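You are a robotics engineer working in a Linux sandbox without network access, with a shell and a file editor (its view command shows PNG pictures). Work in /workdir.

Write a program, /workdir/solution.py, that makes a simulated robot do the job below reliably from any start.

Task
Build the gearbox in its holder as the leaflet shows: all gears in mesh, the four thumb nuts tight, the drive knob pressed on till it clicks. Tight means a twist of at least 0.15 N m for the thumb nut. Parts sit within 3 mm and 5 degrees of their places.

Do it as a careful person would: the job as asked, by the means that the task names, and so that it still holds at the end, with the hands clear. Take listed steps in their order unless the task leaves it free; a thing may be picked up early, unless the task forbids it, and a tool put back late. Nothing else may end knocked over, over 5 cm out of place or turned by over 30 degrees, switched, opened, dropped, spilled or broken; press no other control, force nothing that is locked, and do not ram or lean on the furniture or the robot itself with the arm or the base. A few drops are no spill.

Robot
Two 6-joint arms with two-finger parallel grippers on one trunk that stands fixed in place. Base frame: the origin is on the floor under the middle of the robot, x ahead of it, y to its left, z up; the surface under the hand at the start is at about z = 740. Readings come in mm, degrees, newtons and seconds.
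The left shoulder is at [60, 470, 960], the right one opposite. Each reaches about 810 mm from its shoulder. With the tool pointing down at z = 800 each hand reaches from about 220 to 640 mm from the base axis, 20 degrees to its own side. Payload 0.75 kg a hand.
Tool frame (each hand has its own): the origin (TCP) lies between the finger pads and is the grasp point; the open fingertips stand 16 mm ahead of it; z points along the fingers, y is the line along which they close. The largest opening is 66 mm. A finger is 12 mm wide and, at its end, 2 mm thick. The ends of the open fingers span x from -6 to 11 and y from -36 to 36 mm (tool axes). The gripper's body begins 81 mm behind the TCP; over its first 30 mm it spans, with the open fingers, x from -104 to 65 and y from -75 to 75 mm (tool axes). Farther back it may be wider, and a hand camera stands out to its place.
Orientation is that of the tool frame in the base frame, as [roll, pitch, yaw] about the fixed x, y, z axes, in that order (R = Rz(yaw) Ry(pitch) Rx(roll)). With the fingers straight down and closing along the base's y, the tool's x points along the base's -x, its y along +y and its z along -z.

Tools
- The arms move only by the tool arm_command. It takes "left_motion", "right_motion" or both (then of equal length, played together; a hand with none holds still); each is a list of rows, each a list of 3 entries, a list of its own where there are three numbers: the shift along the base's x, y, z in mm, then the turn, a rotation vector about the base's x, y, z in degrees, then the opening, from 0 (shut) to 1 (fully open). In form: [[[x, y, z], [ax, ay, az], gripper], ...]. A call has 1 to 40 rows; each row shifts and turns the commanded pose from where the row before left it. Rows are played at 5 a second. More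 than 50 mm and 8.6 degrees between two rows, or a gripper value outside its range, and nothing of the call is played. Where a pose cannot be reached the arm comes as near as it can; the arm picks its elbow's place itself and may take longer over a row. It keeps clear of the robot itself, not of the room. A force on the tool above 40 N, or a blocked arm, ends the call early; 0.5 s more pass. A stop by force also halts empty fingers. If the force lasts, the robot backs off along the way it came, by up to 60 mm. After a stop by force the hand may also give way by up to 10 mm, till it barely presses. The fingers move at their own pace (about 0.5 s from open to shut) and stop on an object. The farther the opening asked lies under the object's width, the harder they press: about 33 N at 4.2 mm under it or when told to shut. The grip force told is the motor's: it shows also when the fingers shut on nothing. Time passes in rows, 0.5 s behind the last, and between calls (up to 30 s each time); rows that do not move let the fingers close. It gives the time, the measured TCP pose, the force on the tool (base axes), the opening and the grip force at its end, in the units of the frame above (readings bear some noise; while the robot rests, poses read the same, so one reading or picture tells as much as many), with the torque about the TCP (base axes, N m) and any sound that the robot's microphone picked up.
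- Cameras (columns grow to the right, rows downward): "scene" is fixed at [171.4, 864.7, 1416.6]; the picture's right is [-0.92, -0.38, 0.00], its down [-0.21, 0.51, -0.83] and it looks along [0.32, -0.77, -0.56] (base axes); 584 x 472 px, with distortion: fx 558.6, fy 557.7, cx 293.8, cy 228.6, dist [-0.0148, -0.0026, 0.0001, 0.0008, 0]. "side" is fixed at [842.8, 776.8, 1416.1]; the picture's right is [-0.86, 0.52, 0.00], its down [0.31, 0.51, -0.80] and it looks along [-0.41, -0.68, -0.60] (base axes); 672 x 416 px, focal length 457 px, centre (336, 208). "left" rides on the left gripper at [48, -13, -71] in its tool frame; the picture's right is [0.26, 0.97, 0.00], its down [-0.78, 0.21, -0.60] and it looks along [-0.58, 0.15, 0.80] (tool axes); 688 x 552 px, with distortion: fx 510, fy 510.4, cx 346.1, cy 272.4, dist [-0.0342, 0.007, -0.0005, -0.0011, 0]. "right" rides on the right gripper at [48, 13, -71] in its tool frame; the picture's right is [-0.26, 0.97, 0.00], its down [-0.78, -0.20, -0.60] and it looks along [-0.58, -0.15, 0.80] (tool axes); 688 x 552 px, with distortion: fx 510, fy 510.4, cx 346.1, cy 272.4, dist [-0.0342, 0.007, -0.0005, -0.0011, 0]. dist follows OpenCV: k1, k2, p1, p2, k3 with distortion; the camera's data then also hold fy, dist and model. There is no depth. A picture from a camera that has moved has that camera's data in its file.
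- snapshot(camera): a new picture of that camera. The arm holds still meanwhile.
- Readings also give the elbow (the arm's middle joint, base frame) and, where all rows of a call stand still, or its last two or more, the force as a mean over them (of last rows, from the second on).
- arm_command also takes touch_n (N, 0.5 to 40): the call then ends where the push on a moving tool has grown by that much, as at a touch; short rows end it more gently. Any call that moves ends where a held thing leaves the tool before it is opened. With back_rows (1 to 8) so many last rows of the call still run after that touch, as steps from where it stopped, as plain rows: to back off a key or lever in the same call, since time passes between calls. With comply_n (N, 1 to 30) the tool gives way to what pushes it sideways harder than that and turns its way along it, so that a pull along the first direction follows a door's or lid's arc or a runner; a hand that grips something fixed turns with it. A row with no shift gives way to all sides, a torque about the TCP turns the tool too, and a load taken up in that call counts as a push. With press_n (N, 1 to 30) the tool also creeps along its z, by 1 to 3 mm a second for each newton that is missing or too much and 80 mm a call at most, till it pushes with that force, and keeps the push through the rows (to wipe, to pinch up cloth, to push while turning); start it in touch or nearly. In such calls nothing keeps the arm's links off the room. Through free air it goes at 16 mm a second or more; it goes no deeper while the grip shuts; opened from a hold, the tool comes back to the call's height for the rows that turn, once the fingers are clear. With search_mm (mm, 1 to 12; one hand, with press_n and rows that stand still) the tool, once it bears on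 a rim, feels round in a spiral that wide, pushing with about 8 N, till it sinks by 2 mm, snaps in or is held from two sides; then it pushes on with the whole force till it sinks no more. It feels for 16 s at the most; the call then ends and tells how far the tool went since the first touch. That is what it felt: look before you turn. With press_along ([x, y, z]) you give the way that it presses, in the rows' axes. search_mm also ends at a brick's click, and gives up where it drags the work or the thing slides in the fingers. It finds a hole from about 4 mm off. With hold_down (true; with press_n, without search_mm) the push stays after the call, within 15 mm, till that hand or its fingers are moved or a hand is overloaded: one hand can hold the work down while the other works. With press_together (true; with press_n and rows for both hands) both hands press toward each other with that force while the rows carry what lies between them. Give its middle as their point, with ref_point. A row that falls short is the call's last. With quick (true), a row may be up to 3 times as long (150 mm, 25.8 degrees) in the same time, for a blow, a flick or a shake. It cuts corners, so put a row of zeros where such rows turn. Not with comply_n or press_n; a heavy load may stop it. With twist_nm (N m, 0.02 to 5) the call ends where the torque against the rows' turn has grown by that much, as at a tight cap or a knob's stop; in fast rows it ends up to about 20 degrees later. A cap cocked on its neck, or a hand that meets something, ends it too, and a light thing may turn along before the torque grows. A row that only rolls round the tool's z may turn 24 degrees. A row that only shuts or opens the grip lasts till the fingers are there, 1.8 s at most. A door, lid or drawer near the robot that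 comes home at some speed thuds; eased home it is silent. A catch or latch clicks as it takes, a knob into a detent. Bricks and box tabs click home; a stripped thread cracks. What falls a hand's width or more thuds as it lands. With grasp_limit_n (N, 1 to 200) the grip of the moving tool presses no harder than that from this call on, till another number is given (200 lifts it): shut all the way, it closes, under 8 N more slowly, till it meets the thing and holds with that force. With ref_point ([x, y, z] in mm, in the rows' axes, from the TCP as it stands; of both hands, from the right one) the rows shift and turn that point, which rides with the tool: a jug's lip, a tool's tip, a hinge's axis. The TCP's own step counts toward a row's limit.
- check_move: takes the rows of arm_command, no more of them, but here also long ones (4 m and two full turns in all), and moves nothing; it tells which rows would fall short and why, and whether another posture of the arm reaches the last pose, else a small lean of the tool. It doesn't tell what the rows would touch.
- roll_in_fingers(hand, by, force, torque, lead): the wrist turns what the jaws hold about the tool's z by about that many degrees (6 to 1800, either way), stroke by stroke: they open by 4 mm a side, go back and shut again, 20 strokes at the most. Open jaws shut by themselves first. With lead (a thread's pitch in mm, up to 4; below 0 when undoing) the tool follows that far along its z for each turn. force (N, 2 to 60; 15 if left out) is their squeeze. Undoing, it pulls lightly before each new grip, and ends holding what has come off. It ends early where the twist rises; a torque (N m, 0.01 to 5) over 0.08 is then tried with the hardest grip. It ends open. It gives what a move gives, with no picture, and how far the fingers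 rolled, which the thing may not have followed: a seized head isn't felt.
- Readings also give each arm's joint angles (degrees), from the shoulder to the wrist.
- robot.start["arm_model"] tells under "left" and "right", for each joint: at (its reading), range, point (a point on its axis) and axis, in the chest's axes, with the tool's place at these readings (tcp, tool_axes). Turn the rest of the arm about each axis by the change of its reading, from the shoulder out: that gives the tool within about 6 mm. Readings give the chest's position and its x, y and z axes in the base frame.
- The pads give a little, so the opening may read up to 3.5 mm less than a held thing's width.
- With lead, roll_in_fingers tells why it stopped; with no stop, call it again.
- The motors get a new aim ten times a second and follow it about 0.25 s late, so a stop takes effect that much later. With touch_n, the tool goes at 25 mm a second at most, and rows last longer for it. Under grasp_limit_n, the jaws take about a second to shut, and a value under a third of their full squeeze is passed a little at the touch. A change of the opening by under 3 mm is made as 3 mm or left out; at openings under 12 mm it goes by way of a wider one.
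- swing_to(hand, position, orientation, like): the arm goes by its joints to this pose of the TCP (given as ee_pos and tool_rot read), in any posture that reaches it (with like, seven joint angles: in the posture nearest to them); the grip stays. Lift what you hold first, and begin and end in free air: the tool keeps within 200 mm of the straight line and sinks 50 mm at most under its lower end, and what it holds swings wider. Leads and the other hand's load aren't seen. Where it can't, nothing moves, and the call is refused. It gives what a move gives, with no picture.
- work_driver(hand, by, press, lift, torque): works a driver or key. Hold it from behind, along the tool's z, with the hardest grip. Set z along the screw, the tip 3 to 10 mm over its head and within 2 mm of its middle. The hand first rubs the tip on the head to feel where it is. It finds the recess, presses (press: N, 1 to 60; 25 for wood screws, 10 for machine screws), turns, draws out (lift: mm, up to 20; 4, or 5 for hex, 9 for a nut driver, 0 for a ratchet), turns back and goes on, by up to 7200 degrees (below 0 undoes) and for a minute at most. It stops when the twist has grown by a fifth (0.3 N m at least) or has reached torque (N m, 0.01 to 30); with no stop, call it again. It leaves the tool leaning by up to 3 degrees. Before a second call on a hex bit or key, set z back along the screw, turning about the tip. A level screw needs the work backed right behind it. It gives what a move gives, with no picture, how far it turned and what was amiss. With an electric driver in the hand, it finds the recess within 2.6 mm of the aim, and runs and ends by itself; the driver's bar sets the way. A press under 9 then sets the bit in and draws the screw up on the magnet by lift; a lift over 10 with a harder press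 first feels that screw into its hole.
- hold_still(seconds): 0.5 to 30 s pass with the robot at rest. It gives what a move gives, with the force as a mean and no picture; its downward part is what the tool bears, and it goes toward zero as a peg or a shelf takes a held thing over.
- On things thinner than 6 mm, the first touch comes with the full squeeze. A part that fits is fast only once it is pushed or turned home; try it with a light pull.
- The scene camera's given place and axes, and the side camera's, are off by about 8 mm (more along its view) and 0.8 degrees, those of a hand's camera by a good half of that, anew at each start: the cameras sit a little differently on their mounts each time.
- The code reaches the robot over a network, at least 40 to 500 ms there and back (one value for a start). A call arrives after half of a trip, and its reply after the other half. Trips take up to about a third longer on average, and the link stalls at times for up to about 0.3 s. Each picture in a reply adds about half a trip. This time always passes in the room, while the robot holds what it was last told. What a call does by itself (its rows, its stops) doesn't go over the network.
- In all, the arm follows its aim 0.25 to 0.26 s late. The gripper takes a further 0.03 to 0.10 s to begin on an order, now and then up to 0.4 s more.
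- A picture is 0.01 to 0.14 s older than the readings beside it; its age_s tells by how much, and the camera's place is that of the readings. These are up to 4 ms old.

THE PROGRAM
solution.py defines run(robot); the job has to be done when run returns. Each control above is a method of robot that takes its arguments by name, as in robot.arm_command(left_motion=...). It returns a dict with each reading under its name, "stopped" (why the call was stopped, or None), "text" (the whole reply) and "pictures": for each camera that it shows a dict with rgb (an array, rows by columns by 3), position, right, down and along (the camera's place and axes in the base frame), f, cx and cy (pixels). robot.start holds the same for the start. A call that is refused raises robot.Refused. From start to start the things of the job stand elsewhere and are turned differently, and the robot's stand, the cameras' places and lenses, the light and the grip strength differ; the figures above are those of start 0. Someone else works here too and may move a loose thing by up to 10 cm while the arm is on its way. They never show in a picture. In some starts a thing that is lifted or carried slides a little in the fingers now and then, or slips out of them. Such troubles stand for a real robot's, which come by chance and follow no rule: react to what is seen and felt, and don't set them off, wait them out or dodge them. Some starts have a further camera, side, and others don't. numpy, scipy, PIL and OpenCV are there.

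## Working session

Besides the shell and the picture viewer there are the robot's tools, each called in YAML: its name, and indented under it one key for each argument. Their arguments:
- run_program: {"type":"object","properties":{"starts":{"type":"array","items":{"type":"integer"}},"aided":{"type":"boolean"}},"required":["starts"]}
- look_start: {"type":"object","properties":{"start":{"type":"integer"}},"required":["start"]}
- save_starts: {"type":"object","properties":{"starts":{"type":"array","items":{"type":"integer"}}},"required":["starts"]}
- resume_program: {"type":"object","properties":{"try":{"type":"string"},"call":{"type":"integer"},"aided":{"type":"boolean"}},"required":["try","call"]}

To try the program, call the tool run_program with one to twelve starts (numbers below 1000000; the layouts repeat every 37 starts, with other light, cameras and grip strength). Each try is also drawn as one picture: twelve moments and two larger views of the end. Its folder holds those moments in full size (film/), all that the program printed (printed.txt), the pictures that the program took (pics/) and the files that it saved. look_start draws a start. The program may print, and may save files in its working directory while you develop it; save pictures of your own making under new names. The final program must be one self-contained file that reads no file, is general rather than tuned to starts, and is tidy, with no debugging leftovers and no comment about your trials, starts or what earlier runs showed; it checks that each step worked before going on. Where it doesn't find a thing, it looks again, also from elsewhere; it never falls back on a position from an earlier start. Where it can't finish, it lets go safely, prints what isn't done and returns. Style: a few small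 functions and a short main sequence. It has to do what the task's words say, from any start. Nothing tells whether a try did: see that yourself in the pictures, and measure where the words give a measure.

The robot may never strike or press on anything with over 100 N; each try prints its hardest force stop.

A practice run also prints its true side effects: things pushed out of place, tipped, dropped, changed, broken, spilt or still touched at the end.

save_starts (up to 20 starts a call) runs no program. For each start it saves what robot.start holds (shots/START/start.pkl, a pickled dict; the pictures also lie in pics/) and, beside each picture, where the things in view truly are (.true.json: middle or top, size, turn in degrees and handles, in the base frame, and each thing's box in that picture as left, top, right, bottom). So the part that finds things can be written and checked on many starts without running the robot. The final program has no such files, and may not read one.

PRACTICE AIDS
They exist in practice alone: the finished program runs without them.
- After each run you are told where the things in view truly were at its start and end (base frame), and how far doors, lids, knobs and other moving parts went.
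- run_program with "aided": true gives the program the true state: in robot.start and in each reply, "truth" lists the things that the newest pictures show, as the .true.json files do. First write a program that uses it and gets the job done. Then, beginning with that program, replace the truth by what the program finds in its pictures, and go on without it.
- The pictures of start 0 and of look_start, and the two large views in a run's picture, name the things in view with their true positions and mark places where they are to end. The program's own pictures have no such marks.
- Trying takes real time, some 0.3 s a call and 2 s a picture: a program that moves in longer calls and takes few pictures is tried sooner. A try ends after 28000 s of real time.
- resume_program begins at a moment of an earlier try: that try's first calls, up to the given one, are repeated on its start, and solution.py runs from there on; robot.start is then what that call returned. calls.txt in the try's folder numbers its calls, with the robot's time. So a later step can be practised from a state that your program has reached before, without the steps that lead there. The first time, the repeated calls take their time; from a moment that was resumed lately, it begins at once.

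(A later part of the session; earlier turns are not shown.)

run_program:
  starts: [1,5,6,2,7,14,3,16,28,31,36,18]

```text
start 1: the program ran to its end; ended at 836 s after 494 calls; force stops 0; side effects: none; picture: runs/023_start1/film.png
truly, at the start (base frame, mm): output carrier middle [440.0, 319.0, 763.0], turned -68.0 degrees; middle carrier middle [399.0, 193.0, 764.0], turned 41.0 degrees; sun gear middle [317.0, 359.0, 766.0], turned -74.0 degrees; ring gear middle [395.0, 488.0, 755.0], turned 133.0 degrees; planet gear middle [301.0, -91.0, 750.0], turned 61.0 degrees; planet gear middle [346.0, -219.0, 750.0], turned 153.0 degrees; planet gear middle [291.0, 86.0, 750.0], turned 110.0 degrees; ring gear middle [597.0, 301.0, 755.0], turned 167.0 degrees; planet gear middle [523.0, -114.0, 750.0], turned -68.0 degrees; planet gear middle [525.0, -301.0, 750.0], turned 118.0 degrees; planet gear middle [324.0, -405.0, 750.0], turned 65.0 degrees; gearbox cover middle [608.0, -82.0, 753.0], turned 81.0 degrees; ball bearing middle [374.0, -283.0, 759.0], turned -79.0 degrees; thumb nut middle [328.0, 284.0, 747.0], turned 123.0 degrees; thumb nut middle [357.0, -3.0, 747.0], turned 25.0 degrees; thumb nut middle [487.0, 164.0, 747.0], turned 175.0 degrees
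truly, at the end (base frame, mm): output carrier middle [479.0, 51.0, 769.0], turned -141.0 degrees; middle carrier middle [399.0, 193.0, 764.0], turned 41.0 degrees; sun gear middle [480.0, 51.0, 799.0], turned -144.0 degrees; ring gear middle [395.0, 488.0, 755.0], turned 133.0 degrees; planet gear middle [495.0, 32.0, 783.0], turned 70.0 degrees; planet gear middle [346.0, -219.0, 750.0], turned 153.0 degrees; planet gear middle [488.0, 73.0, 783.0], turned -137.0 degrees; ring gear middle [479.0, 50.0, 770.0], turned -180.0 degrees; planet gear middle [455.0, 47.0, 783.0], turned -106.0 degrees; planet gear middle [525.0, -301.0, 750.0], turned 118.0 degrees; planet gear middle [324.0, -405.0, 750.0], turned 65.0 degrees; gearbox cover middle [608.0, -82.0, 753.0], turned 81.0 degrees; ball bearing middle [374.0, -283.0, 759.0], turned -79.0 degrees; thumb nut middle [328.0, 284.0, 747.0], turned 123.0 degrees; thumb nut middle [357.0, -3.0, 747.0], turned 25.0 degrees; thumb nut middle [487.0, 164.0, 747.0], turned 175.0 degrees
ar [-0.62  0.28  0.72  0.01  0.08 -0.15] share 0.79 seen 0.92
  casing [ 0.41 -0.44  0.2   0.01 -0.07  0.01] share 0.80 715
  core [-1.1  -0.7  -0.   -0.   -0.01 -0.  ] [  1.34  -1.15  17.6    0.01  -0.01 125.55] share 0.55 51
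== sun gear 1: call 466 t 795 cpu 51 real 1478
   move [-0.41  0.    0.01 -0.12 -0.02  0.18] [ 0.  1.  1.  0. -1. -0.] [-0.09  2.97 -0.09] F 3.0
  [pic 84 call 469 t 800]
  see drive knob [ 0.98 -0.99  0.04  0.01  0.03 -0.  ] share 0.94 seen 1.00
  grip left merit -6.9 lean 30 swing -1 [ 382.85 -109.18  739.99]
   move [-0.    0.05 -0.59  0.05  0.43 -0.23] [ 1.  0.  1. -0. -1.  1.] [ 2.59 -0.12  1.45] F 1.5
   move [-0.17 -0.06  0.39  0.21 -0.45 -0.26] [ 0.  1. -0.  0. -1. -0.] [-0.97 -0.63 -0.71] F 3.4
   line [-0.17  0.65] [-0.1  -0.25  0.09] h 8.1 F 3.4
  at pick [-0.95 -1.12 -0.22  0.17  0.05 -0.04] F 2.2
   move [ 0.31 -0.21  0.19 -0.21 -0.08  0.46] [-0. -1. -0.  0.  1. -0.] [ 4.11 -1.55  2.68] F -5.8
  [pic 85 call 475 t 809]
  in hand [ 0.04  0.34  0.01 -0.48  0.32 -0.24] share 0.87 0 width 46.8
   move [-0.1  -0.01 -0.15 -0.12  0.26  0.18] [ 1.  1.  1. -1. -1.  1.] [0.49 1.31 0.52] F 2.6
  [pic 86 call 478 t 814]
  in hand [ 0.02 -0.01 -0.01 -0.09  0.14  0.07] share 0.81 7 width 46.8
  casing [ 0.18 -0.38 -0.04  0.06 -0.06 -0.06] share 0.77 199
  core [ 0.44 -0.08  0.49 -0.01  0.03  0.  ] [ -0.06  -0.26  18.09  -0.03   0.01 125.55] share 0.88 34
   move [ 0.14 -0.15  0.12  0.33 -0.07 -0.29] [-0.  0.  0. -0. -1.  1.] [ 0.23 -0.45  0.88] F 3.5
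   line [-0.4   0.52] [ 0.1  -0.1   0.08] h 6.1 F 3.5
   line [ 0.66 -0.2 ] [-0.13  0.05  0.16] h 4.5 F -1.0
   line [-0.68  0.1 ] [ 0.36  0.01 -0.37] h 5.6 F -1.5
   line [0.59 0.16] [-0.06 -0.06  0.11] h 5.0 F -1.5
   sink 4.0 [-0.62  0.56  9.17  0.07  0.14 -0.02] F 1.9 
   sink 4.5 [-1.37  1.2   4.57  0.37  0.38 -0.11] F 2.5 
   sink 4.1 [ 1.01 -0.19  1.44 -0.01 -0.14 -0.06] F 1.9 g
  press 10 [  -0.37   -0.67   61.2     0.07   -0.2  -170.12] [-1.8, 3.0, 6.2] 46.8
  press 16 [  -0.12   -0.65   60.91    0.21   -0.19 -170.11] [-3.6, 4.3, 11.6] 46.8
  press 21 [   0.05   -0.88   60.72    0.36   -0.35 -170.09] [0.7, -0.2, 14.9] 46.8
  press 25 [   0.15   -1.12   60.93    0.59   -0.29 -170.01] [-1.1, -0.7, 18.7] 46.8
  !! 490 ['heard: snap'] ['heard', 'pictures']
  press 29 [   1.03   -1.98   59.44    1.     -0.67 -170.05] [-0.8, 2.3, 21.1] 46.8
== drive knob 1: call 492 t 830 cpu 52 real 1536
   move [ 0.3   0.2   0.22  0.02 -0.29  0.26] [ 1. -1.  1. -0.  1. -1.] [ 0.22 -1.01 -2.11] F 1.4

start 5: the program ran to its end; ended at 1300 s after 568 calls; force stops 0; side effects: none; picture: runs/023_start5/film.png
truly, at the start (base frame, mm): output carrier middle [433.0, 257.0, 763.0], turned -59.0 degrees; middle carrier middle [323.0, 228.0, 764.0], turned -3.0 degrees; sun gear middle [478.0, 423.0, 766.0], turned -72.0 degrees; ring gear middle [317.0, 401.0, 755.0], turned -75.0 degrees; planet gear middle [329.0, 148.0, 750.0], turned 46.0 degrees; planet gear middle [389.0, -76.0, 750.0], turned 51.0 degrees; planet gear middle [344.0, 67.0, 750.0], turned 130.0 degrees; ring gear middle [591.0, 297.0, 755.0], turned 120.0 degrees; planet gear middle [576.0, -51.0, 750.0], turned 39.0 degrees; planet gear middle [310.0, -215.0, 750.0], turned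 47.0 degrees; planet gear middle [336.0, -137.0, 750.0], turned 165.0 degrees; gearbox cover middle [520.0, -149.0, 753.0], turned -19.0 degrees; ball bearing middle [411.0, -375.0, 759.0], turned -110.0 degrees; thumb nut middle [490.0, 178.0, 747.0], turned 128.0 degrees; thumb nut middle [272.0, 160.0, 747.0], turned -113.0 degrees; thumb nut middle [361.0, -6.0, 747.0], turned -4.0 degrees
truly, at the end (base frame, mm): output carrier middle [480.0, 50.0, 769.0], turned -12.0 degrees; middle carrier middle [323.0, 228.0, 764.0], turned -3.0 degrees; sun gear middle [481.0, 51.0, 799.0], turned -108.0 degrees; ring gear middle [317.0, 401.0, 755.0], turned -75.0 degrees; planet gear middle [458.0, 43.0, 783.0], turned -5.0 degrees; planet gear middle [499.0, 34.0, 783.0], turned 83.0 degrees; planet gear middle [486.0, 74.0, 783.0], turned 175.0 degrees; ring gear middle [481.0, 50.0, 770.0], turned 90.0 degrees; planet gear middle [576.0, -51.0, 750.0], turned 39.0 degrees; planet gear middle [310.0, -215.0, 750.0], turned 47.0 degrees; planet gear middle [336.0, -137.0, 750.0], turned 165.0 degrees; gearbox cover middle [520.0, -149.0, 753.0], turned -19.0 degrees; ball bearing middle [411.0, -375.0, 759.0], turned -110.0 degrees; thumb nut middle [490.0, 178.0, 747.0], turned 128.0 degrees; thumb nut middle [272.0, 160.0, 747.0], turned -113.0 degrees; thumb nut middle [361.0, -6.0, 747.0], turned -4.0 degrees
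 0.38  0.7  -0.11  0.15  0.02] share 0.85 717
  core [-0.01  0.22  0.    0.   -0.   -0.  ] [  0.29  -1.38  17.6    0.     0.   162.78] share 0.86 50
== sun gear 1: call 539 t 1240 cpu 50 real 2584
   move [-0.38 -0.12  0.02 -0.09  0.35 -0.69] [ 1. -1.  1.  0.  1.  1.] [-1.46  2.09  0.47] F 0.9
   move [-0.1  -0.37  0.42  0.09 -0.6  -0.13] [ 1.  1. -1. -0. -1.  1.] [-0.05  0.68  0.56] F 0.8
  [pic 85 call 543 t 1250]
  see drive knob [-0.46 -0.19 -0.16 -0.    0.   -2.31] share 0.91 seen 1.00
  grip right merit -7.7 lean 35 swing -35 [ 398.7  -257.11  739.85]
   move [-0.13  0.21 -0.01 -1.11 -0.02  1.07] [ 1.  1. -0. -1.  1.  1.] [ 0.71  0.21 -1.24] F 2.7
   move [-0.04  0.08 -0.07 -0.69 -0.21  0.51] [-0.  1. -0. -1.  0.  1.] [ 0.74 -0.75 -0.44] F 3.7
   line [ 1.08 -0.11] [ 0.1  -0.17  0.18] h 6.9 F 3.7
  at pick [ 0.49 -0.79 -0.65  0.17  0.1   0.14] F 2.7
   move [-0.19  0.05  0.41 -0.95  0.12  1.15] [ 0. -1. -0.  1.  0. -1.] [ 0.64  0.42 -0.32] F -5.3
  [pic 86 call 549 t 1263]
  in hand [ 1.25  0.34  0.08 -0.24  0.05  0.06] share 0.86 0 width 45.2
   move [ 0.19  0.42 -0.97  0.49  0.45 -0.53] [-0.  1.  1. -0. -1.  0.] [ 2.4  -1.31 -0.5 ] F 2.6
  [pic 87 call 552 t 1269]
  in hand [-0.07  0.07 -0.1   0.05  0.   -0.64] share 0.87 0 width 45.2
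  casing [-0.48  0.29  0.49 -0.12  0.14  0.33] share 0.66 140
  core [ 0.03  0.03  0.15 -0.01 -0.    0.  ] [  0.25  -1.4   17.75   0.    -0.01 162.79] share 0.73 22
   move [-0.07 -0.43  0.28  0.59 -0.25 -0.51] [-0.  1. -0.  1. -1. -1.] [ 2.25 -0.42  2.76] F 0.1
   line [-0.29  0.58] [0.24 0.15 0.16] h 3.4 F 0.1
   line [ 0.4  -0.71] [ 0.12 -0.32  0.11] h 10.4 F -4.3
   line [0.26 0.82] [ 0.32 -0.03  0.15] h 10.9 F -1.3
   line [0.22 0.75] [ 0.33 -0.04  0.15] h 11.2 F -1.0
   line [0.26 0.01] [ 0.18 -0.28  0.24] h 11.3 F -1.4
   sink 10.3 [ 0.22  0.07 10.08  0.12  0.11 -0.32] F 2.7 
   sink 4.5 [-0.62 -0.41  3.93 -0.02  0.49 -0.27] F 0.6 
   sink 3.4 [ 0.68  0.06 -0.11 -0.1   0.03 -0.21] F 4.9 g
  press 10 [  -1.22   -0.41   61.11   -0.46    0.01 -129.81] [-0.7, -0.1, 8.3] 45.2
  press 16 [  -1.23   -0.29   61.1    -0.47    0.08 -129.84] [-2.8, -4.0, 10.9] 45.2
  press 21 [  -1.34   -0.28   61.01   -0.5     0.13 -129.84] [-3.3, -4.1, 15.5] 45.2
  !! 564 ['heard: snap'] ['heard', 'pictures']
  press 25 [  -0.84   -0.19   59.8    -0.45    0.12 -129.85] [3.0, 3.5, 20.1] 45.2
== drive knob 1: call 566 t 1292 cpu 51 real 2650
   move [ 0.23 -0.08 -0.12 -0.01  0.5  -0.16] [-1. -1.  1.  1.  1.  0.] [-1.31 -1.06  1.03] F 0.6

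start 6: the program ran to its end; ended at 907 s after 491 calls; force stops 0; side effects: none; picture: runs/023_start6/film.png
truly, at the start (base frame, mm): output carrier middle [396.0, 133.0, 763.0], turned 60.0 degrees; middle carrier middle [562.0, -127.0, 764.0], turned -45.0 degrees; sun gear middle [543.0, 192.0, 766.0], turned -41.0 degrees; ring gear middle [432.0, 262.0, 755.0], turned 85.0 degrees; planet gear middle [575.0, -273.0, 750.0], turned 47.0 degrees; planet gear middle [384.0, -14.0, 750.0], turned 78.0 degrees; planet gear middle [415.0, -324.0, 750.0], turned 77.0 degrees; ring gear middle [635.0, 311.0, 755.0], turned -171.0 degrees; planet gear middle [646.0, -138.0, 750.0], turned 125.0 degrees; planet gear middle [343.0, -344.0, 750.0], turned 75.0 degrees; planet gear middle [327.0, -18.0, 750.0], turned -99.0 degrees; gearbox cover middle [621.0, -366.0, 753.0], turned -108.0 degrees; ball bearing middle [396.0, -232.0, 759.0], turned -64.0 degrees; thumb nut middle [430.0, -65.0, 747.0], turned -21.0 degrees; thumb nut middle [467.0, 109.0, 747.0], turned -161.0 degrees; thumb nut middle [329.0, 41.0, 747.0], turned -78.0 degrees
truly, at the end (base frame, mm): output carrier middle [530.0, 0.0, 769.0], turned 87.0 degrees; middle carrier middle [562.0, -127.0, 764.0], turned -45.0 degrees; sun gear middle [530.0, -1.0, 799.0], turned -43.0 degrees; ring gear middle [432.0, 262.0, 755.0], turned 85.0 degrees; planet gear middle [541.0, -21.0, 784.0], turned 66.0 degrees; planet gear middle [544.0, 20.0, 783.0], turned 68.0 degrees; planet gear middle [415.0, -324.0, 750.0], turned 77.0 degrees; ring gear middle [530.0, 0.0, 770.0], turned 180.0 degrees; planet gear middle [646.0, -138.0, 750.0], turned 125.0 degrees;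 planet gear middle [343.0, -344.0, 750.0], turned 75.0 degrees; planet gear middle [506.0, 2.0, 783.0], turned -115.0 degrees; gearbox cover middle [621.0, -366.0, 753.0], turned -108.0 degrees; ball bearing middle [396.0, -232.0, 759.0], turned -64.0 degrees; thumb nut middle [430.0, -65.0, 747.0], turned -21.0 degrees; thumb nut middle [467.0, 109.0, 747.0], turned -161.0 degrees; thumb nut middle [329.0, 41.0, 747.0], turned -78.0 degrees
r [ 0.73  0.04  0.82  0.22  0.11 -0.91] share 0.73 seen 0.82
  casing [ 0.2   0.17  0.32  0.18 -0.08 -0.08] share 0.77 728
  core [ 0.73 -0.57  0.01  0.01  0.    0.  ] [  -1.55    0.07   17.61    0.     -0.01 -162.95] share 0.77 48
== sun gear 1: call 463 t 857 cpu 51 real 1558
   move [ 0.37  0.28  0.08 -0.02  0.16  0.2 ] [ 1. -1.  1. -0.  1.  1.] [-0.59 -1.68 -1.73] F 1.2
   move [ 0.12 -0.13 -0.37 -0.13  0.04  0.01] [ 1.  1. -1.  0. -1.  1.] [ 2.61 -0.59  2.38] F 1.8
  [pic 84 call 467 t 866]
  see drive knob [-0.66 -0.09 -0.07 -0.01 -0.01 -0.22] share 0.93 seen 1.00
  grip right merit -7.4 lean 30 swing -40 [ 498.05 -313.8   739.82]
   move [ 0.06 -0.09 -0.   -0.64  0.04  0.59] [ 1.  1. -1. -1.  1.  1.] [ 1.39 -0.48  0.7 ] F 3.1
   move [-0.14 -0.04 -0.06 -0.25 -0.03  0.24] [ 0.  1. -0. -1. -1.  1.] [ 0.87 -0.74  0.36] F 3.3
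   line [0.57 0.03] [ 0.01 -0.12  0.03] h 6.2 F 3.3
  at pick [-1.06  0.2  -0.92 -0.09 -0.11  0.22] F 1.9
   move [-0.19  0.1   0.39 -0.12  0.02  0.07] [ 0. -1. -0.  1.  1. -1.] [-0.61  0.81 -0.78] F -5.6
  [pic 85 call 473 t 877]
  in hand [ 0.67  0.21  0.76 -0.05 -0.25 -0.18] share 0.85 0 width 45.5
   move [ 0.04 -0.01 -0.11  0.55  0.4  -0.64] [-0.  1.  1.  1. -1. -1.] [-0.47 -0.09  0.53] F 3.5
  [pic 86 call 476 t 883]
  in hand [-0.05 -0.02 -0.16  0.06  0.17 -0.1 ] share 0.82 7 width 45.5
  casing [ 0.38 -0.32 -0.2   0.03  0.   -0.11] share 0.82 159
  core [-0.02 -0.28 -0.04  0.02  0.    0.  ] [  -1.61    0.34   17.56    0.     -0.03 -162.95] share 0.82 28
   move [-0.06 -0.36  0.48  0.63 -0.41 -0.65] [-0.  0.  0.  0. -1. -1.] [ 0.76 -0.8   1.53] F 2.5
   line [-0.41  0.95] [0.3  0.07 0.32] h 5.2 F 2.5
   line [-0.46 -1.76] [ 0.33 -0.34  0.48] h 8.3 F 0.0
   line [-0.75  0.14] [ 0.4  -0.45  0.69] h 10.6 F -0.2
   line [-0.55  0.49] [ 0.55 -0.4   0.65] h 10.7 F -0.1
   line [-0.25  0.34] [ 0.33 -0.76  1.33] h 10.6 F -0.4
   sink 9.6 [ 1.01 -0.54  7.93  0.52  0.18 -1.34] F 2.0 
   sink 3.2 [ 0.12 -0.06  2.34  0.68  0.6  -1.33] F 1.0 
   sink 2.5 [ 2.56 -2.02 -0.06 -0.06 -0.42 -0.04] F 9.1 g
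  press 10 [  -1.88   -1.38   60.64   -0.18    0.04 -110.23] [-5.2, -4.8, 9.1] 45.5
  press 16 [  -1.07   -0.6    60.63    0.26    0.22 -110.31] [-1.8, -2.8, 11.6] 45.5
  !! 487 ['heard: snap'] ['heard', 'pictures']
  press 21 [  -0.19    0.83   59.25    0.82    0.38 -110.42] [4.2, 3.4, 17.5] 45.5
== drive knob 1: call 489 t 901 cpu 52 real 1625
   move [-0.38 -0.12 -0.01  0.1   0.33 -0.45] [-1. -1.  1.  0.  1.  1.] [-1.21  1.04  0.62] F 0.6

start 2: the program ran to its end; ended at 1037 s after 582 calls; force stops 1, the hardest at 50 N; side effects: none; picture: runs/023_start2/film.png
truly, at the start (base frame, mm): output carrier middle [291.0, 203.0, 763.0], turned -96.0 degrees; middle carrier middle [400.0, 289.0, 764.0], turned 160.0 degrees; sun gear middle [598.0, 294.0, 766.0], turned -117.0 degrees; ring gear middle [415.0, 574.0, 755.0], turned 110.0 degrees; planet gear middle [579.0, 93.0, 750.0], turned 98.0 degrees; planet gear middle [329.0, -231.0, 750.0], turned 91.0 degrees; planet gear middle [259.0, -1.0, 750.0], turned 13.0 degrees; ring gear middle [455.0, 445.0, 755.0], turned -174.0 degrees; planet gear middle [314.0, -68.0, 750.0], turned -114.0 degrees; planet gear middle [351.0, -307.0, 750.0], turned -137.0 degrees; planet gear middle [558.0, -123.0, 750.0], turned -124.0 degrees; gearbox cover middle [470.0, -17.0, 753.0], turned -32.0 degrees; ball bearing middle [371.0, -145.0, 759.0], turned -100.0 degrees; thumb nut middle [321.0, 0.0, 747.0], turned -106.0 degrees; thumb nut middle [598.0, 201.0, 747.0], turned -162.0 degrees; thumb nut middle [375.0, 69.0, 747.0], turned 32.0 degrees
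truly, at the end (base frame, mm): output carrier middle [527.0, 187.0, 776.0], turned -130.0 degrees; middle carrier middle [348.0, 328.0, 765.0], turned -145.0 degrees; sun gear middle [598.0, 294.0, 766.0], turned -117.0 degrees; ring gear middle [415.0, 574.0, 755.0], turned 110.0 degrees; planet gear middle [530.0, 209.0, 793.0], turned 82.0 degrees; planet gear middle [329.0, -231.0, 750.0], turned 91.0 degrees; planet gear middle [545.0, 170.0, 790.0], turned 58.0 degrees; ring gear middle [527.0, 187.0, 777.0], turned 122.0 degrees; planet gear middle [504.0, 178.0, 790.0], turned -62.0 degrees; planet gear middle [351.0, -307.0, 750.0], turned -137.0 degrees; planet gear middle [558.0, -123.0, 750.0], turned -124.0 degrees; gearbox cover middle [470.0, -17.0, 753.0], turned -32.0 degrees; ball bearing middle [371.0, -145.0, 759.0], turned -100.0 degrees; thumb nut middle [321.0, 0.0, 747.0], turned -106.0 degrees; thumb nut middle [608.0, 198.0, 747.0], turned -141.0 degrees; thumb nut middle [375.0, 69.0, 747.0], turned 32.0 degrees
 call 559 t 1001]
  !! 560 ['stops so far: 1, the hardest at 50 N'] ['stops so far', 'pictures']
   move [ 0.04 -0.35  0.28 -0.25  0.09 -0.08] [ 1. -1.  1.  0. -1. -0.] [-1.88  0.03  0.28] F 1.6
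  !! 561 ['stops so far: 1, the hardest at 50 N'] ['stops so far', 'pictures']
  !! 562 ['stops so far: 1, the hardest at 50 N'] ['stops so far', 'pictures']
  !! 563 ['stops so far: 1, the hardest at 50 N'] ['stops so far', 'pictures']
   move [ 0.01 -0.13  0.02  0.11 -0.06 -0.18] [-1.  1. -1. -0.  1.  0.] [-0.22 -0.43  0.33] F -2.1
  [pic 132 call 564 t 1011]
  !! 565 ['stops so far: 1, the hardest at 50 N'] ['stops so far', 'pictures']
   move [ 0.    0.11 -0.17 -0.08 -0.05  0.18] [ 1.  1. -1.  0. -1. -0.] [ 0.84 -0.13  0.06] F -2.7
  [pic 133 call 566 t 1014]
  !! 567 ['stops so far: 1, the hardest at 50 N'] ['stops so far', 'pictures']
   move [-0.01 -0.27  0.6  -0.08  0.12  0.13] [ 1.  0. -0.  0. -0. -0.] [-1.94  0.38 -1.08] F -3.9
  [pic 134 call 568 t 1016]
  !! 569 ['stops so far: 1, the hardest at 50 N'] ['stops so far', 'pictures']
   move [-0.06 -0.03  0.19  0.14 -0.17  0.01] [ 1. -1.  1. -0.  1. -0.] [ 0.09  0.18 -0.86] F -0.9
  [pic 135 call 570 t 1019]
  !! 571 ['stops so far: 1, the hardest at 50 N'] ['stops so far', 'pictures']
   move [-0.    0.36 -0.49 -0.1   0.28 -0.11] [ 1.  1. -1.  0. -1.  0.] [ 1.13  0.37 -0.17] F -1.4
  [pic 136 call 572 t 1022]
  !! 573 ['stops so far: 1, the hardest at 50 N'] ['stops so far', 'pictures']
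   move [ 0.01  0.26 -0.04  0.11 -0.06  0.26] [ 1. -1.  1. -0.  1. -0.] [ 1.13 -0.03 -0.72] F 0.1
  [pic 137 call 574 t 1024]
  !! 575 ['stops so far: 1, the hardest at 50 N'] ['stops so far', 'pictures']
   move [-0.04  0.14 -0.06 -0.11 -0.19 -0.13] [ 1.  1. -1.  0. -1.  0.] [ 1.14  0.3  -0.72] F -2.1
  [pic 138 call 576 t 1027]
  !! 577 ['stops so far: 1, the hardest at 50 N'] ['stops so far', 'pictures']
   move [ 0.18 -0.06  0.14 -0.02 -0.17  0.29] [ 1. -1.  1.  0.  1. -0.] [ 0.14 -1.21 -0.35] F -0.2
  [pic 139 call 578 t 1029]
  !! 579 ['stops so far: 1, the hardest at 50 N'] ['stops so far', 'pictures']
   move [-0.07  0.17 -0.09  0.17 -0.16 -0.06] [ 1. -1.  1. -0. -1.  0.] [ 1.29 -0.25 -0.17] F 1.3
  [pic 140 call 580 t 1031]
Not done: no middle carrier can be found.
  !! 581 ['stops so far: 1, the hardest at 50 N'] ['stops so far', 'pictures']
  !! 582 ['stops so far: 1, the hardest at 50 N'] ['stops so far', 'pictures']
   move [-0.04 -0.13  0.05 -0.03 -0.2  -0.17] [-1. -1.  1. -0. -1.  0.] [0.33 0.28 0.37] F 2.4

start 7: the program ran to its end; ended at 877 s after 437 calls; force stops 0; side effects: none; picture: runs/023_start7/film.png
truly, at the start (base frame, mm): output carrier middle [299.0, 286.0, 763.0], turned 106.0 degrees; middle carrier middle [495.0, 218.0, 764.0], turned -93.0 degrees; sun gear middle [411.0, 222.0, 766.0], turned -9.0 degrees; ring gear middle [329.0, 455.0, 755.0], turned -4.0 degrees; planet gear middle [547.0, 96.0, 750.0], turned 40.0 degrees; planet gear middle [325.0, -19.0, 750.0], turned -102.0 degrees; planet gear middle [275.0, -313.0, 750.0], turned -113.0 degrees; ring gear middle [488.0, 514.0, 755.0], turned 32.0 degrees; planet gear middle [379.0, -11.0, 750.0], turned 173.0 degrees; planet gear middle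 [286.0, 175.0, 750.0], turned -150.0 degrees; planet gear middle [298.0, -74.0, 750.0], turned -96.0 degrees; gearbox cover middle [402.0, -99.0, 753.0], turned 174.0 degrees; ball bearing middle [304.0, -171.0, 759.0], turned -108.0 degrees; thumb nut middle [471.0, -19.0, 747.0], turned 85.0 degrees; thumb nut middle [238.0, 19.0, 747.0], turned -113.0 degrees; thumb nut middle [213.0, 219.0, 747.0], turned 56.0 degrees
truly, at the end (base frame, mm): output carrier middle [429.0, 101.0, 769.0], turned -49.0 degrees; middle carrier middle [430.0, 100.0, 797.0], turned -165.0 degrees; sun gear middle [411.0, 222.0, 766.0], turned -9.0 degrees; ring gear middle [429.0, 101.0, 770.0], turned -90.0 degrees; planet gear middle [547.0, 96.0, 750.0], turned 40.0 degrees; planet gear middle [448.0, 116.0, 783.0], turned -140.0 degrees; planet gear middle [275.0, -313.0, 750.0], turned -113.0 degrees; ring gear middle [488.0, 514.0, 755.0], turned 32.0 degrees; planet gear middle [406.0, 109.0, 783.0], turned -170.0 degrees; planet gear middle [434.0, 77.0, 783.0], turned -114.0 degrees; planet gear middle [298.0, -74.0, 750.0], turned -96.0 degrees; gearbox cover middle [402.0, -99.0, 753.0], turned 174.0 degrees; ball bearing middle [304.0, -171.0, 759.0], turned -108.0 degrees; thumb nut middle [471.0, -19.0, 747.0], turned 85.0 degrees; thumb nut middle [238.0, 19.0, 747.0], turned -113.0 degrees; thumb nut middle [213.0, 219.0, 747.0], turned 56.0 degrees
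89  0.14  0.02 -0.01] F 1.4
   sink 5.4 [-1.21  0.74  0.35  0.1   0.16  0.05] F 2.9 g
## trial middle carrier push 2 [-1.17 -0.01] 4 OK spirals 1 h 0.1 dt 19 lean 7
   move [ 0.13  0.07 -0.37 -0.24  0.35  0.02] [-0. -1. -1.  0.  1. -0.] [ 1.11 -0.34  1.08] F -4.9
  [pic 80 call 414 t 833]
  in hand [ 0.02  0.03 -0.01  0.02  0.23  0.11] share 0.87 0 width 6.6
  casing [ 0.82 -0.38 -0.28  0.08 -0.03  0.07] share 0.75 211
  core [-0.   -0.16  0.18  0.   -0.03  0.95] [  0.48  -0.75  -8.42   0.03  -0.02 101.55] share 0.81 101
   move [ 0.04 -0.27 -0.1  -0.14  0.42  0.15] [ 0.  0.  0. -1. -1.  1.] [0.39 0.32 2.81] F 1.9
   line [-1.26 -0.35] [ 0.14  0.34 -0.1 ] h 4.2 F 1.9
   line [ 0.46 -0.09] [-0.1   0.14  0.74] h 4.0 F -1.6
   line [-0.42  0.02] [0.06 0.36 1.2 ] h 3.9 F 0.1
   line [ 0.34 -0.38] [-0.08  0.17  0.34] h 4.0 F 0.0
   sink 3.0 [-0.32  0.38 10.57  0.22 -0.03 -0.35] F 0.6 
   sink 3.5 [-1.07  0.05  6.46  0.06  0.26 -0.32] F 2.2 
   sink 5.0 [ 0.09 -0.06  1.67  0.03 -0.08 -0.11] F 2.2 g
## trial middle carrier push 1 [-0.2   0.13] -1 OK spirals 0 h 1.4 dt 12 lean 7
   move [ 0.16  0.11 -0.17 -0.12  0.2   0.16] [-0. -1. -1.  0.  1. -0.] [ 0.12 -0.03 -0.17] F -4.9
   move [-0.09  0.   -0.24 -0.04  0.    0.01] [ 0.  1.  1. -0. -1.  1.] [ 1.59 -0.69  0.97] F 2.4
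  [pic 81 call 425 t 852]
  in hand [-0.   -0.04  0.03 -0.33 -0.05  0.04] share 0.88 0 width 6.6
  casing [ 0.56 -0.27 -0.28  0.05 -0.04  0.12] share 0.71 206
  core [ 0.07 -0.07  0.95  0.01  0.02 -0.42] [  0.53  -0.67  -7.65  -0.01   0.03 101.13] share 0.83 103
   move [ 0.05 -1.21 -0.21  0.06  0.09 -0.07] [-0.  0.  1. -0. -1.  1.] [ 0.77 -0.45  0.3 ] F -0.3
   line [ 0.56 -0.46] [ 0.03 -0.03 -0.04] h 6.6 F -0.3
   line [-0.21 -0.9 ] [0.06 0.36 1.16] h 6.1 F -2.1
   line [-0.07 -0.43] [0.13 0.17 0.49] h 6.3 F -1.6
   sink 5.3 [-0.04  0.51 10.69  0.15 -0.21 -0.44] F 1.6 
   sink 3.6 [-1.66 -0.3   6.34 -0.07  0.16 -0.45] F 0.7 
   sink 4.8 [-0.11  0.3   0.84  0.15 -0.08 -0.15] F 0.9 g
   move [ 0.    0.21 -0.3   0.09  0.11 -0.17] [-1. -1.  1. -0.  1. -1.] [ 0.98  0.23 -0.3 ] F -4.3
  [pic 82 call 435 t 870]
  see middle carrier [-0.1  -0.15  0.45 -0.04 -0.04 -0.15] share 0.88 seen 0.99
  casing [ 0.72 -0.44  0.18 -0.07 -0.07  0.04] share 0.76 730
  core [ 0.7   0.71  0.04 -0.   -0.02  0.01] [ -0.69   0.44  18.64   0.02  -0.02 104.38] share 0.87 249
== middle carrier 1: call 435 t 870 cpu 55 real 1454
   move [-0.    0.03 -0.18  0.2   0.3  -0.16] [ 1. -1.  1. -0.  1.  1.] [-0.22 -0.66  0.8 ] F 1.7

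start 14: the program ran to its end; ended at 958 s after 462 calls; force stops 0; side effects: none; picture: runs/023_start14/film.png
truly, at the start (base frame, mm): output carrier middle [313.0, 294.0, 763.0], turned -19.0 degrees; middle carrier middle [472.0, 261.0, 764.0], turned 30.0 degrees; sun gear middle [550.0, 228.0, 766.0], turned 170.0 degrees; ring gear middle [352.0, 425.0, 755.0], turned 104.0 degrees; planet gear middle [334.0, -108.0, 750.0], turned -33.0 degrees; planet gear middle [471.0, -116.0, 750.0], turned -67.0 degrees; planet gear middle [550.0, -344.0, 750.0], turned -2.0 degrees; ring gear middle [614.0, 423.0, 755.0], turned -170.0 degrees; planet gear middle [332.0, 96.0, 750.0], turned -105.0 degrees; planet gear middle [306.0, 20.0, 750.0], turned 143.0 degrees; planet gear middle [390.0, 134.0, 750.0], turned 148.0 degrees; gearbox cover middle [563.0, -119.0, 753.0], turned -98.0 degrees; ball bearing middle [395.0, -252.0, 759.0], turned -106.0 degrees; thumb nut middle [684.0, 135.0, 747.0], turned 86.0 degrees; thumb nut middle [460.0, -15.0, 747.0], turned -61.0 degrees; thumb nut middle [529.0, 350.0, 747.0], turned -98.0 degrees
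truly, at the end (base frame, mm): output carrier middle [530.0, 100.0, 769.0], turned -22.0 degrees; middle carrier middle [530.0, 100.0, 797.0], turned -25.0 degrees; sun gear middle [550.0, 228.0, 766.0], turned 170.0 degrees; ring gear middle [352.0, 425.0, 755.0], turned 104.0 degrees; planet gear middle [334.0, -108.0, 750.0], turned -33.0 degrees; planet gear middle [471.0, -116.0, 750.0], turned -67.0 degrees; planet gear middle [550.0, -344.0, 750.0], turned -2.0 degrees; ring gear middle [530.0, 99.0, 770.0], turned -180.0 degrees; planet gear middle [545.0, 80.0, 783.0], turned -107.0 degrees; planet gear middle [506.0, 96.0, 783.0], turned 134.0 degrees; planet gear middle [539.0, 122.0, 783.0], turned -168.0 degrees; gearbox cover middle [563.0, -119.0, 753.0], turned -98.0 degrees; ball bearing middle [395.0, -252.0, 759.0], turned -106.0 degrees; thumb nut middle [684.0, 135.0, 747.0], turned 86.0 degrees; thumb nut middle [460.0, -15.0, 747.0], turned -61.0 degrees; thumb nut middle [529.0, 350.0, 747.0], turned -98.0 degrees
k 5.5 [ 0.65  1.12 11.3   0.55 -0.16  0.49] F 1.4 
   sink 4.2 [ 1.11  1.25 10.72  0.6  -0.2   0.49] F 3.8 
   spiral 1.6 [-1.51 -0.2   4.81  0.49  0.64  0.36] F 0.8
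   sink 3.3 [ 0.58 -0.33  0.17  0.16  0.02 -0.15] F 1.2 g
## trial middle carrier push 2 [-0.07  1.43] -1 OK spirals 1 h 0.4 dt 19 lean 14
   move [ 0.16  0.2  -0.09  0.04  0.4  -0.1 ] [-0. -1. -1.  0.  1. -0.] [-1.34  0.93 -1.44] F -3.8
  [pic 81 call 442 t 919]
  in hand [-0.05 -0.02  0.1   0.42  0.17 -0.89] share 0.87 0 width 6.5
  casing [-0.18 -0.25  0.16  0.01 -0.01  0.09] share 0.84 166
  core [ 0.25 -0.18  0.37  0.01  0.02 -0.52] [   0.05   -0.33   -8.23    0.02    0.   -111.53] share 0.93 116
   move [-0.07 -0.33  0.14  0.22 -0.02  0.05] [ 0.  0.  0. -0. -1. -0.] [-0.35 -1.02  2.66] F 2.7
   line [-0.49  1.62] [ 0.19 -0.1  -0.03] h 4.4 F 2.7
   line [-0.13 -0.23] [ 0.18 -0.3  -1.29] h 3.9 F -2.0
   sink 2.9 [ 0.78  0.44 11.1  -0.35 -0.19  1.37] F 4.4 
   sink 4.0 [ 1.01  0.41 11.   -0.34 -0.19  1.36] F 4.5 
   spiral 1.6 [-0.22  0.11  6.29 -0.11  0.22  0.17] F 1.7
   sink 4.8 [ 0.38  0.48 -0.65 -0.06  0.03 -0.15] F 8.0 g
## trial middle carrier push 1 [ 0.14 -1.29] 1 OK spirals 1 h -0.5 dt 13 lean 14
   move [ 0.17 -0.13  0.13  0.07 -0.05 -0.34] [-0. -1. -1.  0.  1. -0.] [-0.32 -0.16  0.66] F -4.6
   move [-0.02 -0.16 -0.01  0.06  0.2   0.  ] [ 0.  1.  1. -0. -1.  1.] [0.19 0.33 1.52] F 3.1
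  [pic 82 call 452 t 938]
  in hand [ 0.04  0.03 -0.03 -0.09  0.22  0.16] share 0.89 0 width 6.5
  casing [-0.26  0.55  0.26  0.05  0.03  0.05] share 0.80 180
  core [-0.12  0.05  0.5   0.   -0.01  0.18] [   0.14   -0.23   -8.1    -0.01   -0.01 -111.35] share 0.87 101
   move [-0.05  1.16  0.67  0.19 -0.64  0.01] [-0. -0.  1. -0. -1. -0.] [-0.99  0.65 -1.81] F 1.2
   line [-0.27  0.04] [-0.09 -0.29  0.06] h 8.9 F 1.2
   sink 7.9 [-0.16  0.17  9.28 -0.14  0.28 -0.07] F 2.0 
   sink 2.5 [-0.47  0.16  7.04 -0.2   0.38 -0.05] F 2.1 
   sink 5.5 [-1.01  0.19  0.58 -0.14  0.24  0.08] F 2.7 g
   move [-0.04  0.19  0.09 -0.33 -0.08  0.06] [ 0. -1. -1.  1.  1. -1.] [-0.38  0.08 -2.22] F -3.7
  [pic 83 call 460 t 952]
  see middle carrier [ 0.16 -0.3   0.24 -0.08 -0.05 -0.08] share 0.92 seen 1.00
  casing [-0.31  0.4   0.35  0.12 -0.01  0.15] share 0.73 710
  core [-0.58 -0.02 -0.02 -0.01  0.01 -0.16] [  0.5   -0.17  18.58  -0.01  -0.   124.34] share 0.93 250
== middle carrier 1: call 460 t 952 cpu 51 real 1796
   move [-0.06 -0.13  0.08 -0.08 -0.03 -0.31] [ 1. -1.  1. -0.  1.  1.] [-0.34  0.55  0.26] F 1.5

start 3: the program ran to its end; ended at 1008 s after 590 calls; force stops 0; side effects: none; picture: runs/023_start3/film.png
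truly, at the start (base frame, mm): output carrier middle [518.0, 229.0, 763.0], turned 8.0 degrees; middle carrier middle [399.0, 180.0, 764.0], turned 98.0 degrees; sun gear middle [332.0, 419.0, 766.0], turned 154.0 degrees; ring gear middle [316.0, 334.0, 755.0], turned -8.0 degrees; planet gear middle [449.0, -106.0, 750.0], turned -125.0 degrees; planet gear middle [363.0, 64.0, 750.0], turned 155.0 degrees; planet gear middle [351.0, -164.0, 750.0], turned 90.0 degrees; ring gear middle [444.0, 349.0, 755.0], turned 175.0 degrees; planet gear middle [484.0, -353.0, 750.0], turned -179.0 degrees; planet gear middle [270.0, 197.0, 750.0], turned 108.0 degrees; planet gear middle [349.0, -419.0, 750.0], turned -80.0 degrees; gearbox cover middle [664.0, -238.0, 753.0], turned 36.0 degrees; ball bearing middle [329.0, -267.0, 759.0], turned -76.0 degrees; thumb nut middle [519.0, 296.0, 747.0], turned 4.0 degrees; thumb nut middle [557.0, -100.0, 747.0], turned -73.0 degrees; thumb nut middle [634.0, 37.0, 747.0], turned -9.0 degrees
truly, at the end (base frame, mm): output carrier middle [518.0, 229.0, 763.0], turned 8.0 degrees; middle carrier middle [399.0, 180.0, 764.0], turned 98.0 degrees; sun gear middle [332.0, 419.0, 766.0], turned 154.0 degrees; ring gear middle [480.0, 50.0, 800.0], turned -90.0 degrees; planet gear middle [449.0, -106.0, 750.0], turned -125.0 degrees; planet gear middle [363.0, 64.0, 750.0], turned 155.0 degrees; planet gear middle [351.0, -164.0, 750.0], turned 90.0 degrees; ring gear middle [480.0, 50.0, 770.0], turned 180.0 degrees; planet gear middle [484.0, -353.0, 750.0], turned -179.0 degrees; planet gear middle [270.0, 197.0, 750.0], turned 108.0 degrees; planet gear middle [349.0, -419.0, 750.0], turned -80.0 degrees; gearbox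 cover middle [480.0, 50.0, 828.0], turned 90.0 degrees; ball bearing middle [329.0, -267.0, 759.0], turned -76.0 degrees; thumb nut middle [515.0, 85.0, 838.0], turned 13.0 degrees; thumb nut middle [445.0, 85.0, 844.0], turned -116.0 degrees; thumb nut middle [515.0, 15.0, 844.0], turned -64.0 degrees
.76 -0.47 -0.03  0.89] F 2.9 
   sink 2.5 [ 0.84  0.01 -0.16 -0.36 -0.19  0.69] F 5.4 
  turned 80 [-1.79 -0.67  0.6  -0.39 -0.09  0.11] z 95.2 w 20.8 32.9 [-10.6, 7.2, 2.0] [ 0.02 -0.24  0.05] felt -0.03 t 958.9
   move [ 0.08 -0.13 -0.27 -0.14  0.33  0.  ] [-1.  1. -1.  1.  1. -1.] [ 0.13 -0.32  2.66] F -2.2
  [pic 86 call 566 t 965]
  see thumb nut [ 0.14  0.19 -0.19 -0.08  0.23  7.14] share 0.88 seen 1.00
  casing [-0.65  0.49 -0.14 -0.14 -0.03 -0.07] share 0.75 699
== thumb nut 3: call 566 t 965 cpu 51 real 1915
   move [ 0.07  0.14  0.16  0.02 -0.01  0.03] [ 1. -1.  1. -0.  1.  1.] [-0.57 -0.41 -1.52] F 0.3
   move [-0.02 -0.2   0.36  0.12 -0.68 -0.11] [ 1.  1. -1. -0.  1.  1.] [ 0.99 -0.24  0.08] F 0.9
  [pic 87 call 570 t 975]
  see thumb nut [-0.1  -0.17 -0.46 -0.01  0.01  0.23] share 0.92 seen 1.00
  grip right merit -11.4 lean 35 swing 24 [ 561.52 -112.23  739.4 ]
   move [-0.09  0.14 -0.13  0.4   0.13 -0.54] [-1.  1.  1.  1. -1. -1.] [-0.22  0.25 -0.56] F 2.8
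   move [ 0.03 -0.12  0.1   0.11  0.22 -0.07] [-0.  1. -0.  1. -1. -1.] [ 0.13 -1.17  0.54] F 2.5
   line [-1.01  0.93] [0.03 0.23 0.13] h 6.5 F 2.5
   line [-0.07 -0.49] [-0.09 -0.13 -0.19] h 6.4 F -0.5
  at pick [ 0.71  1.15  1.12 -0.39 -0.06 -0.01] F 3.0
   move [ 0.18  0.22  0.05  0.5   0.17 -0.59] [-0. -1.  0. -1.  1.  1.] [-1.77 -1.45 -1.75] F -5.6
  [pic 88 call 577 t 985]
  in hand [ 0.18  0.03  0.33  1.   -0.3   1.98] share 0.95 0 width 20.4
   move [-0.11  0.07  0.02 -0.14  0.07  0.01] [ 1.  1.  1.  0. -1. -1.] [-1.73  1.01 -0.35] F 2.5
  [pic 89 call 580 t 990]
  in hand [ 0.12 -0.01 -0.06  0.01  0.02 -1.26] share 0.95 0 width 20.4
  casing [-0.01  0.04  0.07  0.06  0.02 -0.15] share 0.74 122
   move [ 0.02 -0.34  0.04  0.1  -0.17 -0.44] [-0.  0.  0.  0. -0. -1.] [ 1.31 -0.26  1.67] F -0.5
   line [-0.4   0.26] [ 0.03 -0.18  0.28] h 4.8 F -0.5
   sink 3.8 [ 0.72  0.04  2.24  0.15  0.02 -0.28] F 2.2 
   sink 3.0 [ 0.16  0.17 -0.77  0.02  0.01  0.11] F 4.8 
  turned 70 [-0.17 -0.01 -0.53 -0.3   0.01  0.27] z 90.9 w 20.4 33.5 [-5.2, -11.0, 1.6] [0.38 0.07 0.08] felt 0.00 t 996.2
   move [ 0.01  0.25 -0.72  0.02  0.44  0.08] [-1.  0. -1.  1.  1. -1.] [ 1.03 -0.18  1.16] F -2.8
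  [pic 90 call 588 t 1002]
  see thumb nut [-0.13 -0.82  0.2  -0.17  0.02 -2.92] share 0.92 seen 1.00
  casing [ 0.22  0.4   0.01 -0.06  0.   -0.21] share 0.73 696
== thumb nut 4: call 588 t 1002 cpu 52 real 1969
   move [-0.21 -0.05  0.09 -0.05 -0.07 -0.02] [-1. -1.  1. -0.  1. -1.] [-0.2   1.35 -0.23] F 1.6

start 16: the program ran to its end; ended at 1144 s after 686 calls; force stops 0; side effects: none; picture: runs/023_start16/film.png
truly, at the start (base frame, mm): output carrier middle [399.0, 215.0, 763.0], turned -65.0 degrees; middle carrier middle [644.0, 242.0, 764.0], turned -175.0 degrees; sun gear middle [367.0, 86.0, 766.0], turned -148.0 degrees; ring gear middle [477.0, 338.0, 755.0], turned -91.0 degrees; planet gear middle [398.0, -50.0, 750.0], turned 143.0 degrees; planet gear middle [343.0, -149.0, 750.0], turned -52.0 degrees; planet gear middle [321.0, -298.0, 750.0], turned 88.0 degrees; ring gear middle [599.0, 410.0, 755.0], turned -41.0 degrees; planet gear middle [527.0, 265.0, 750.0], turned -179.0 degrees; planet gear middle [317.0, 227.0, 750.0], turned -171.0 degrees; planet gear middle [599.0, -265.0, 750.0], turned 150.0 degrees; gearbox cover middle [582.0, -61.0, 753.0], turned 30.0 degrees; ball bearing middle [389.0, -246.0, 759.0], turned -72.0 degrees; thumb nut middle [502.0, 184.0, 747.0], turned -27.0 degrees; thumb nut middle [328.0, 36.0, 747.0], turned 95.0 degrees; thumb nut middle [642.0, 86.0, 747.0], turned 140.0 degrees
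truly, at the end (base frame, mm): output carrier middle [399.0, 215.0, 763.0], turned -65.0 degrees; middle carrier middle [644.0, 242.0, 764.0], turned -175.0 degrees; sun gear middle [367.0, 86.0, 766.0], turned -148.0 degrees; ring gear middle [530.0, 100.0, 770.0], turned -90.0 degrees; planet gear middle [398.0, -50.0, 750.0], turned 143.0 degrees; planet gear middle [343.0, -149.0, 750.0], turned -52.0 degrees; planet gear middle [321.0, -298.0, 750.0], turned 88.0 degrees; ring gear middle [530.0, 100.0, 800.0], turned 0.0 degrees; planet gear middle [527.0, 265.0, 750.0], turned -179.0 degrees; planet gear middle [317.0, 227.0, 750.0], turned -171.0 degrees; planet gear middle [599.0, -265.0, 750.0], turned 150.0 degrees; gearbox cover middle [530.0, 100.0, 828.0], turned 0.0 degrees; ball bearing middle [389.0, -246.0, 759.0], turned -72.0 degrees; thumb nut middle [565.0, 136.0, 844.0], turned -57.0 degrees; thumb nut middle [495.0, 136.0, 838.0], turned 163.0 degrees; thumb nut middle [495.0, 65.0, 843.0], turned 36.0 degrees
 -0.03 -0.21  0.03] F 5.3 
  turned 130 [-0.44 -0.38  0.21 -0.4   0.16 -0.35] z 92.3 w 20.6 30.9 [-12.5, 9.1, 1.3] [ 0.01 -0.17  0.03] felt -0.01 t 1094.3
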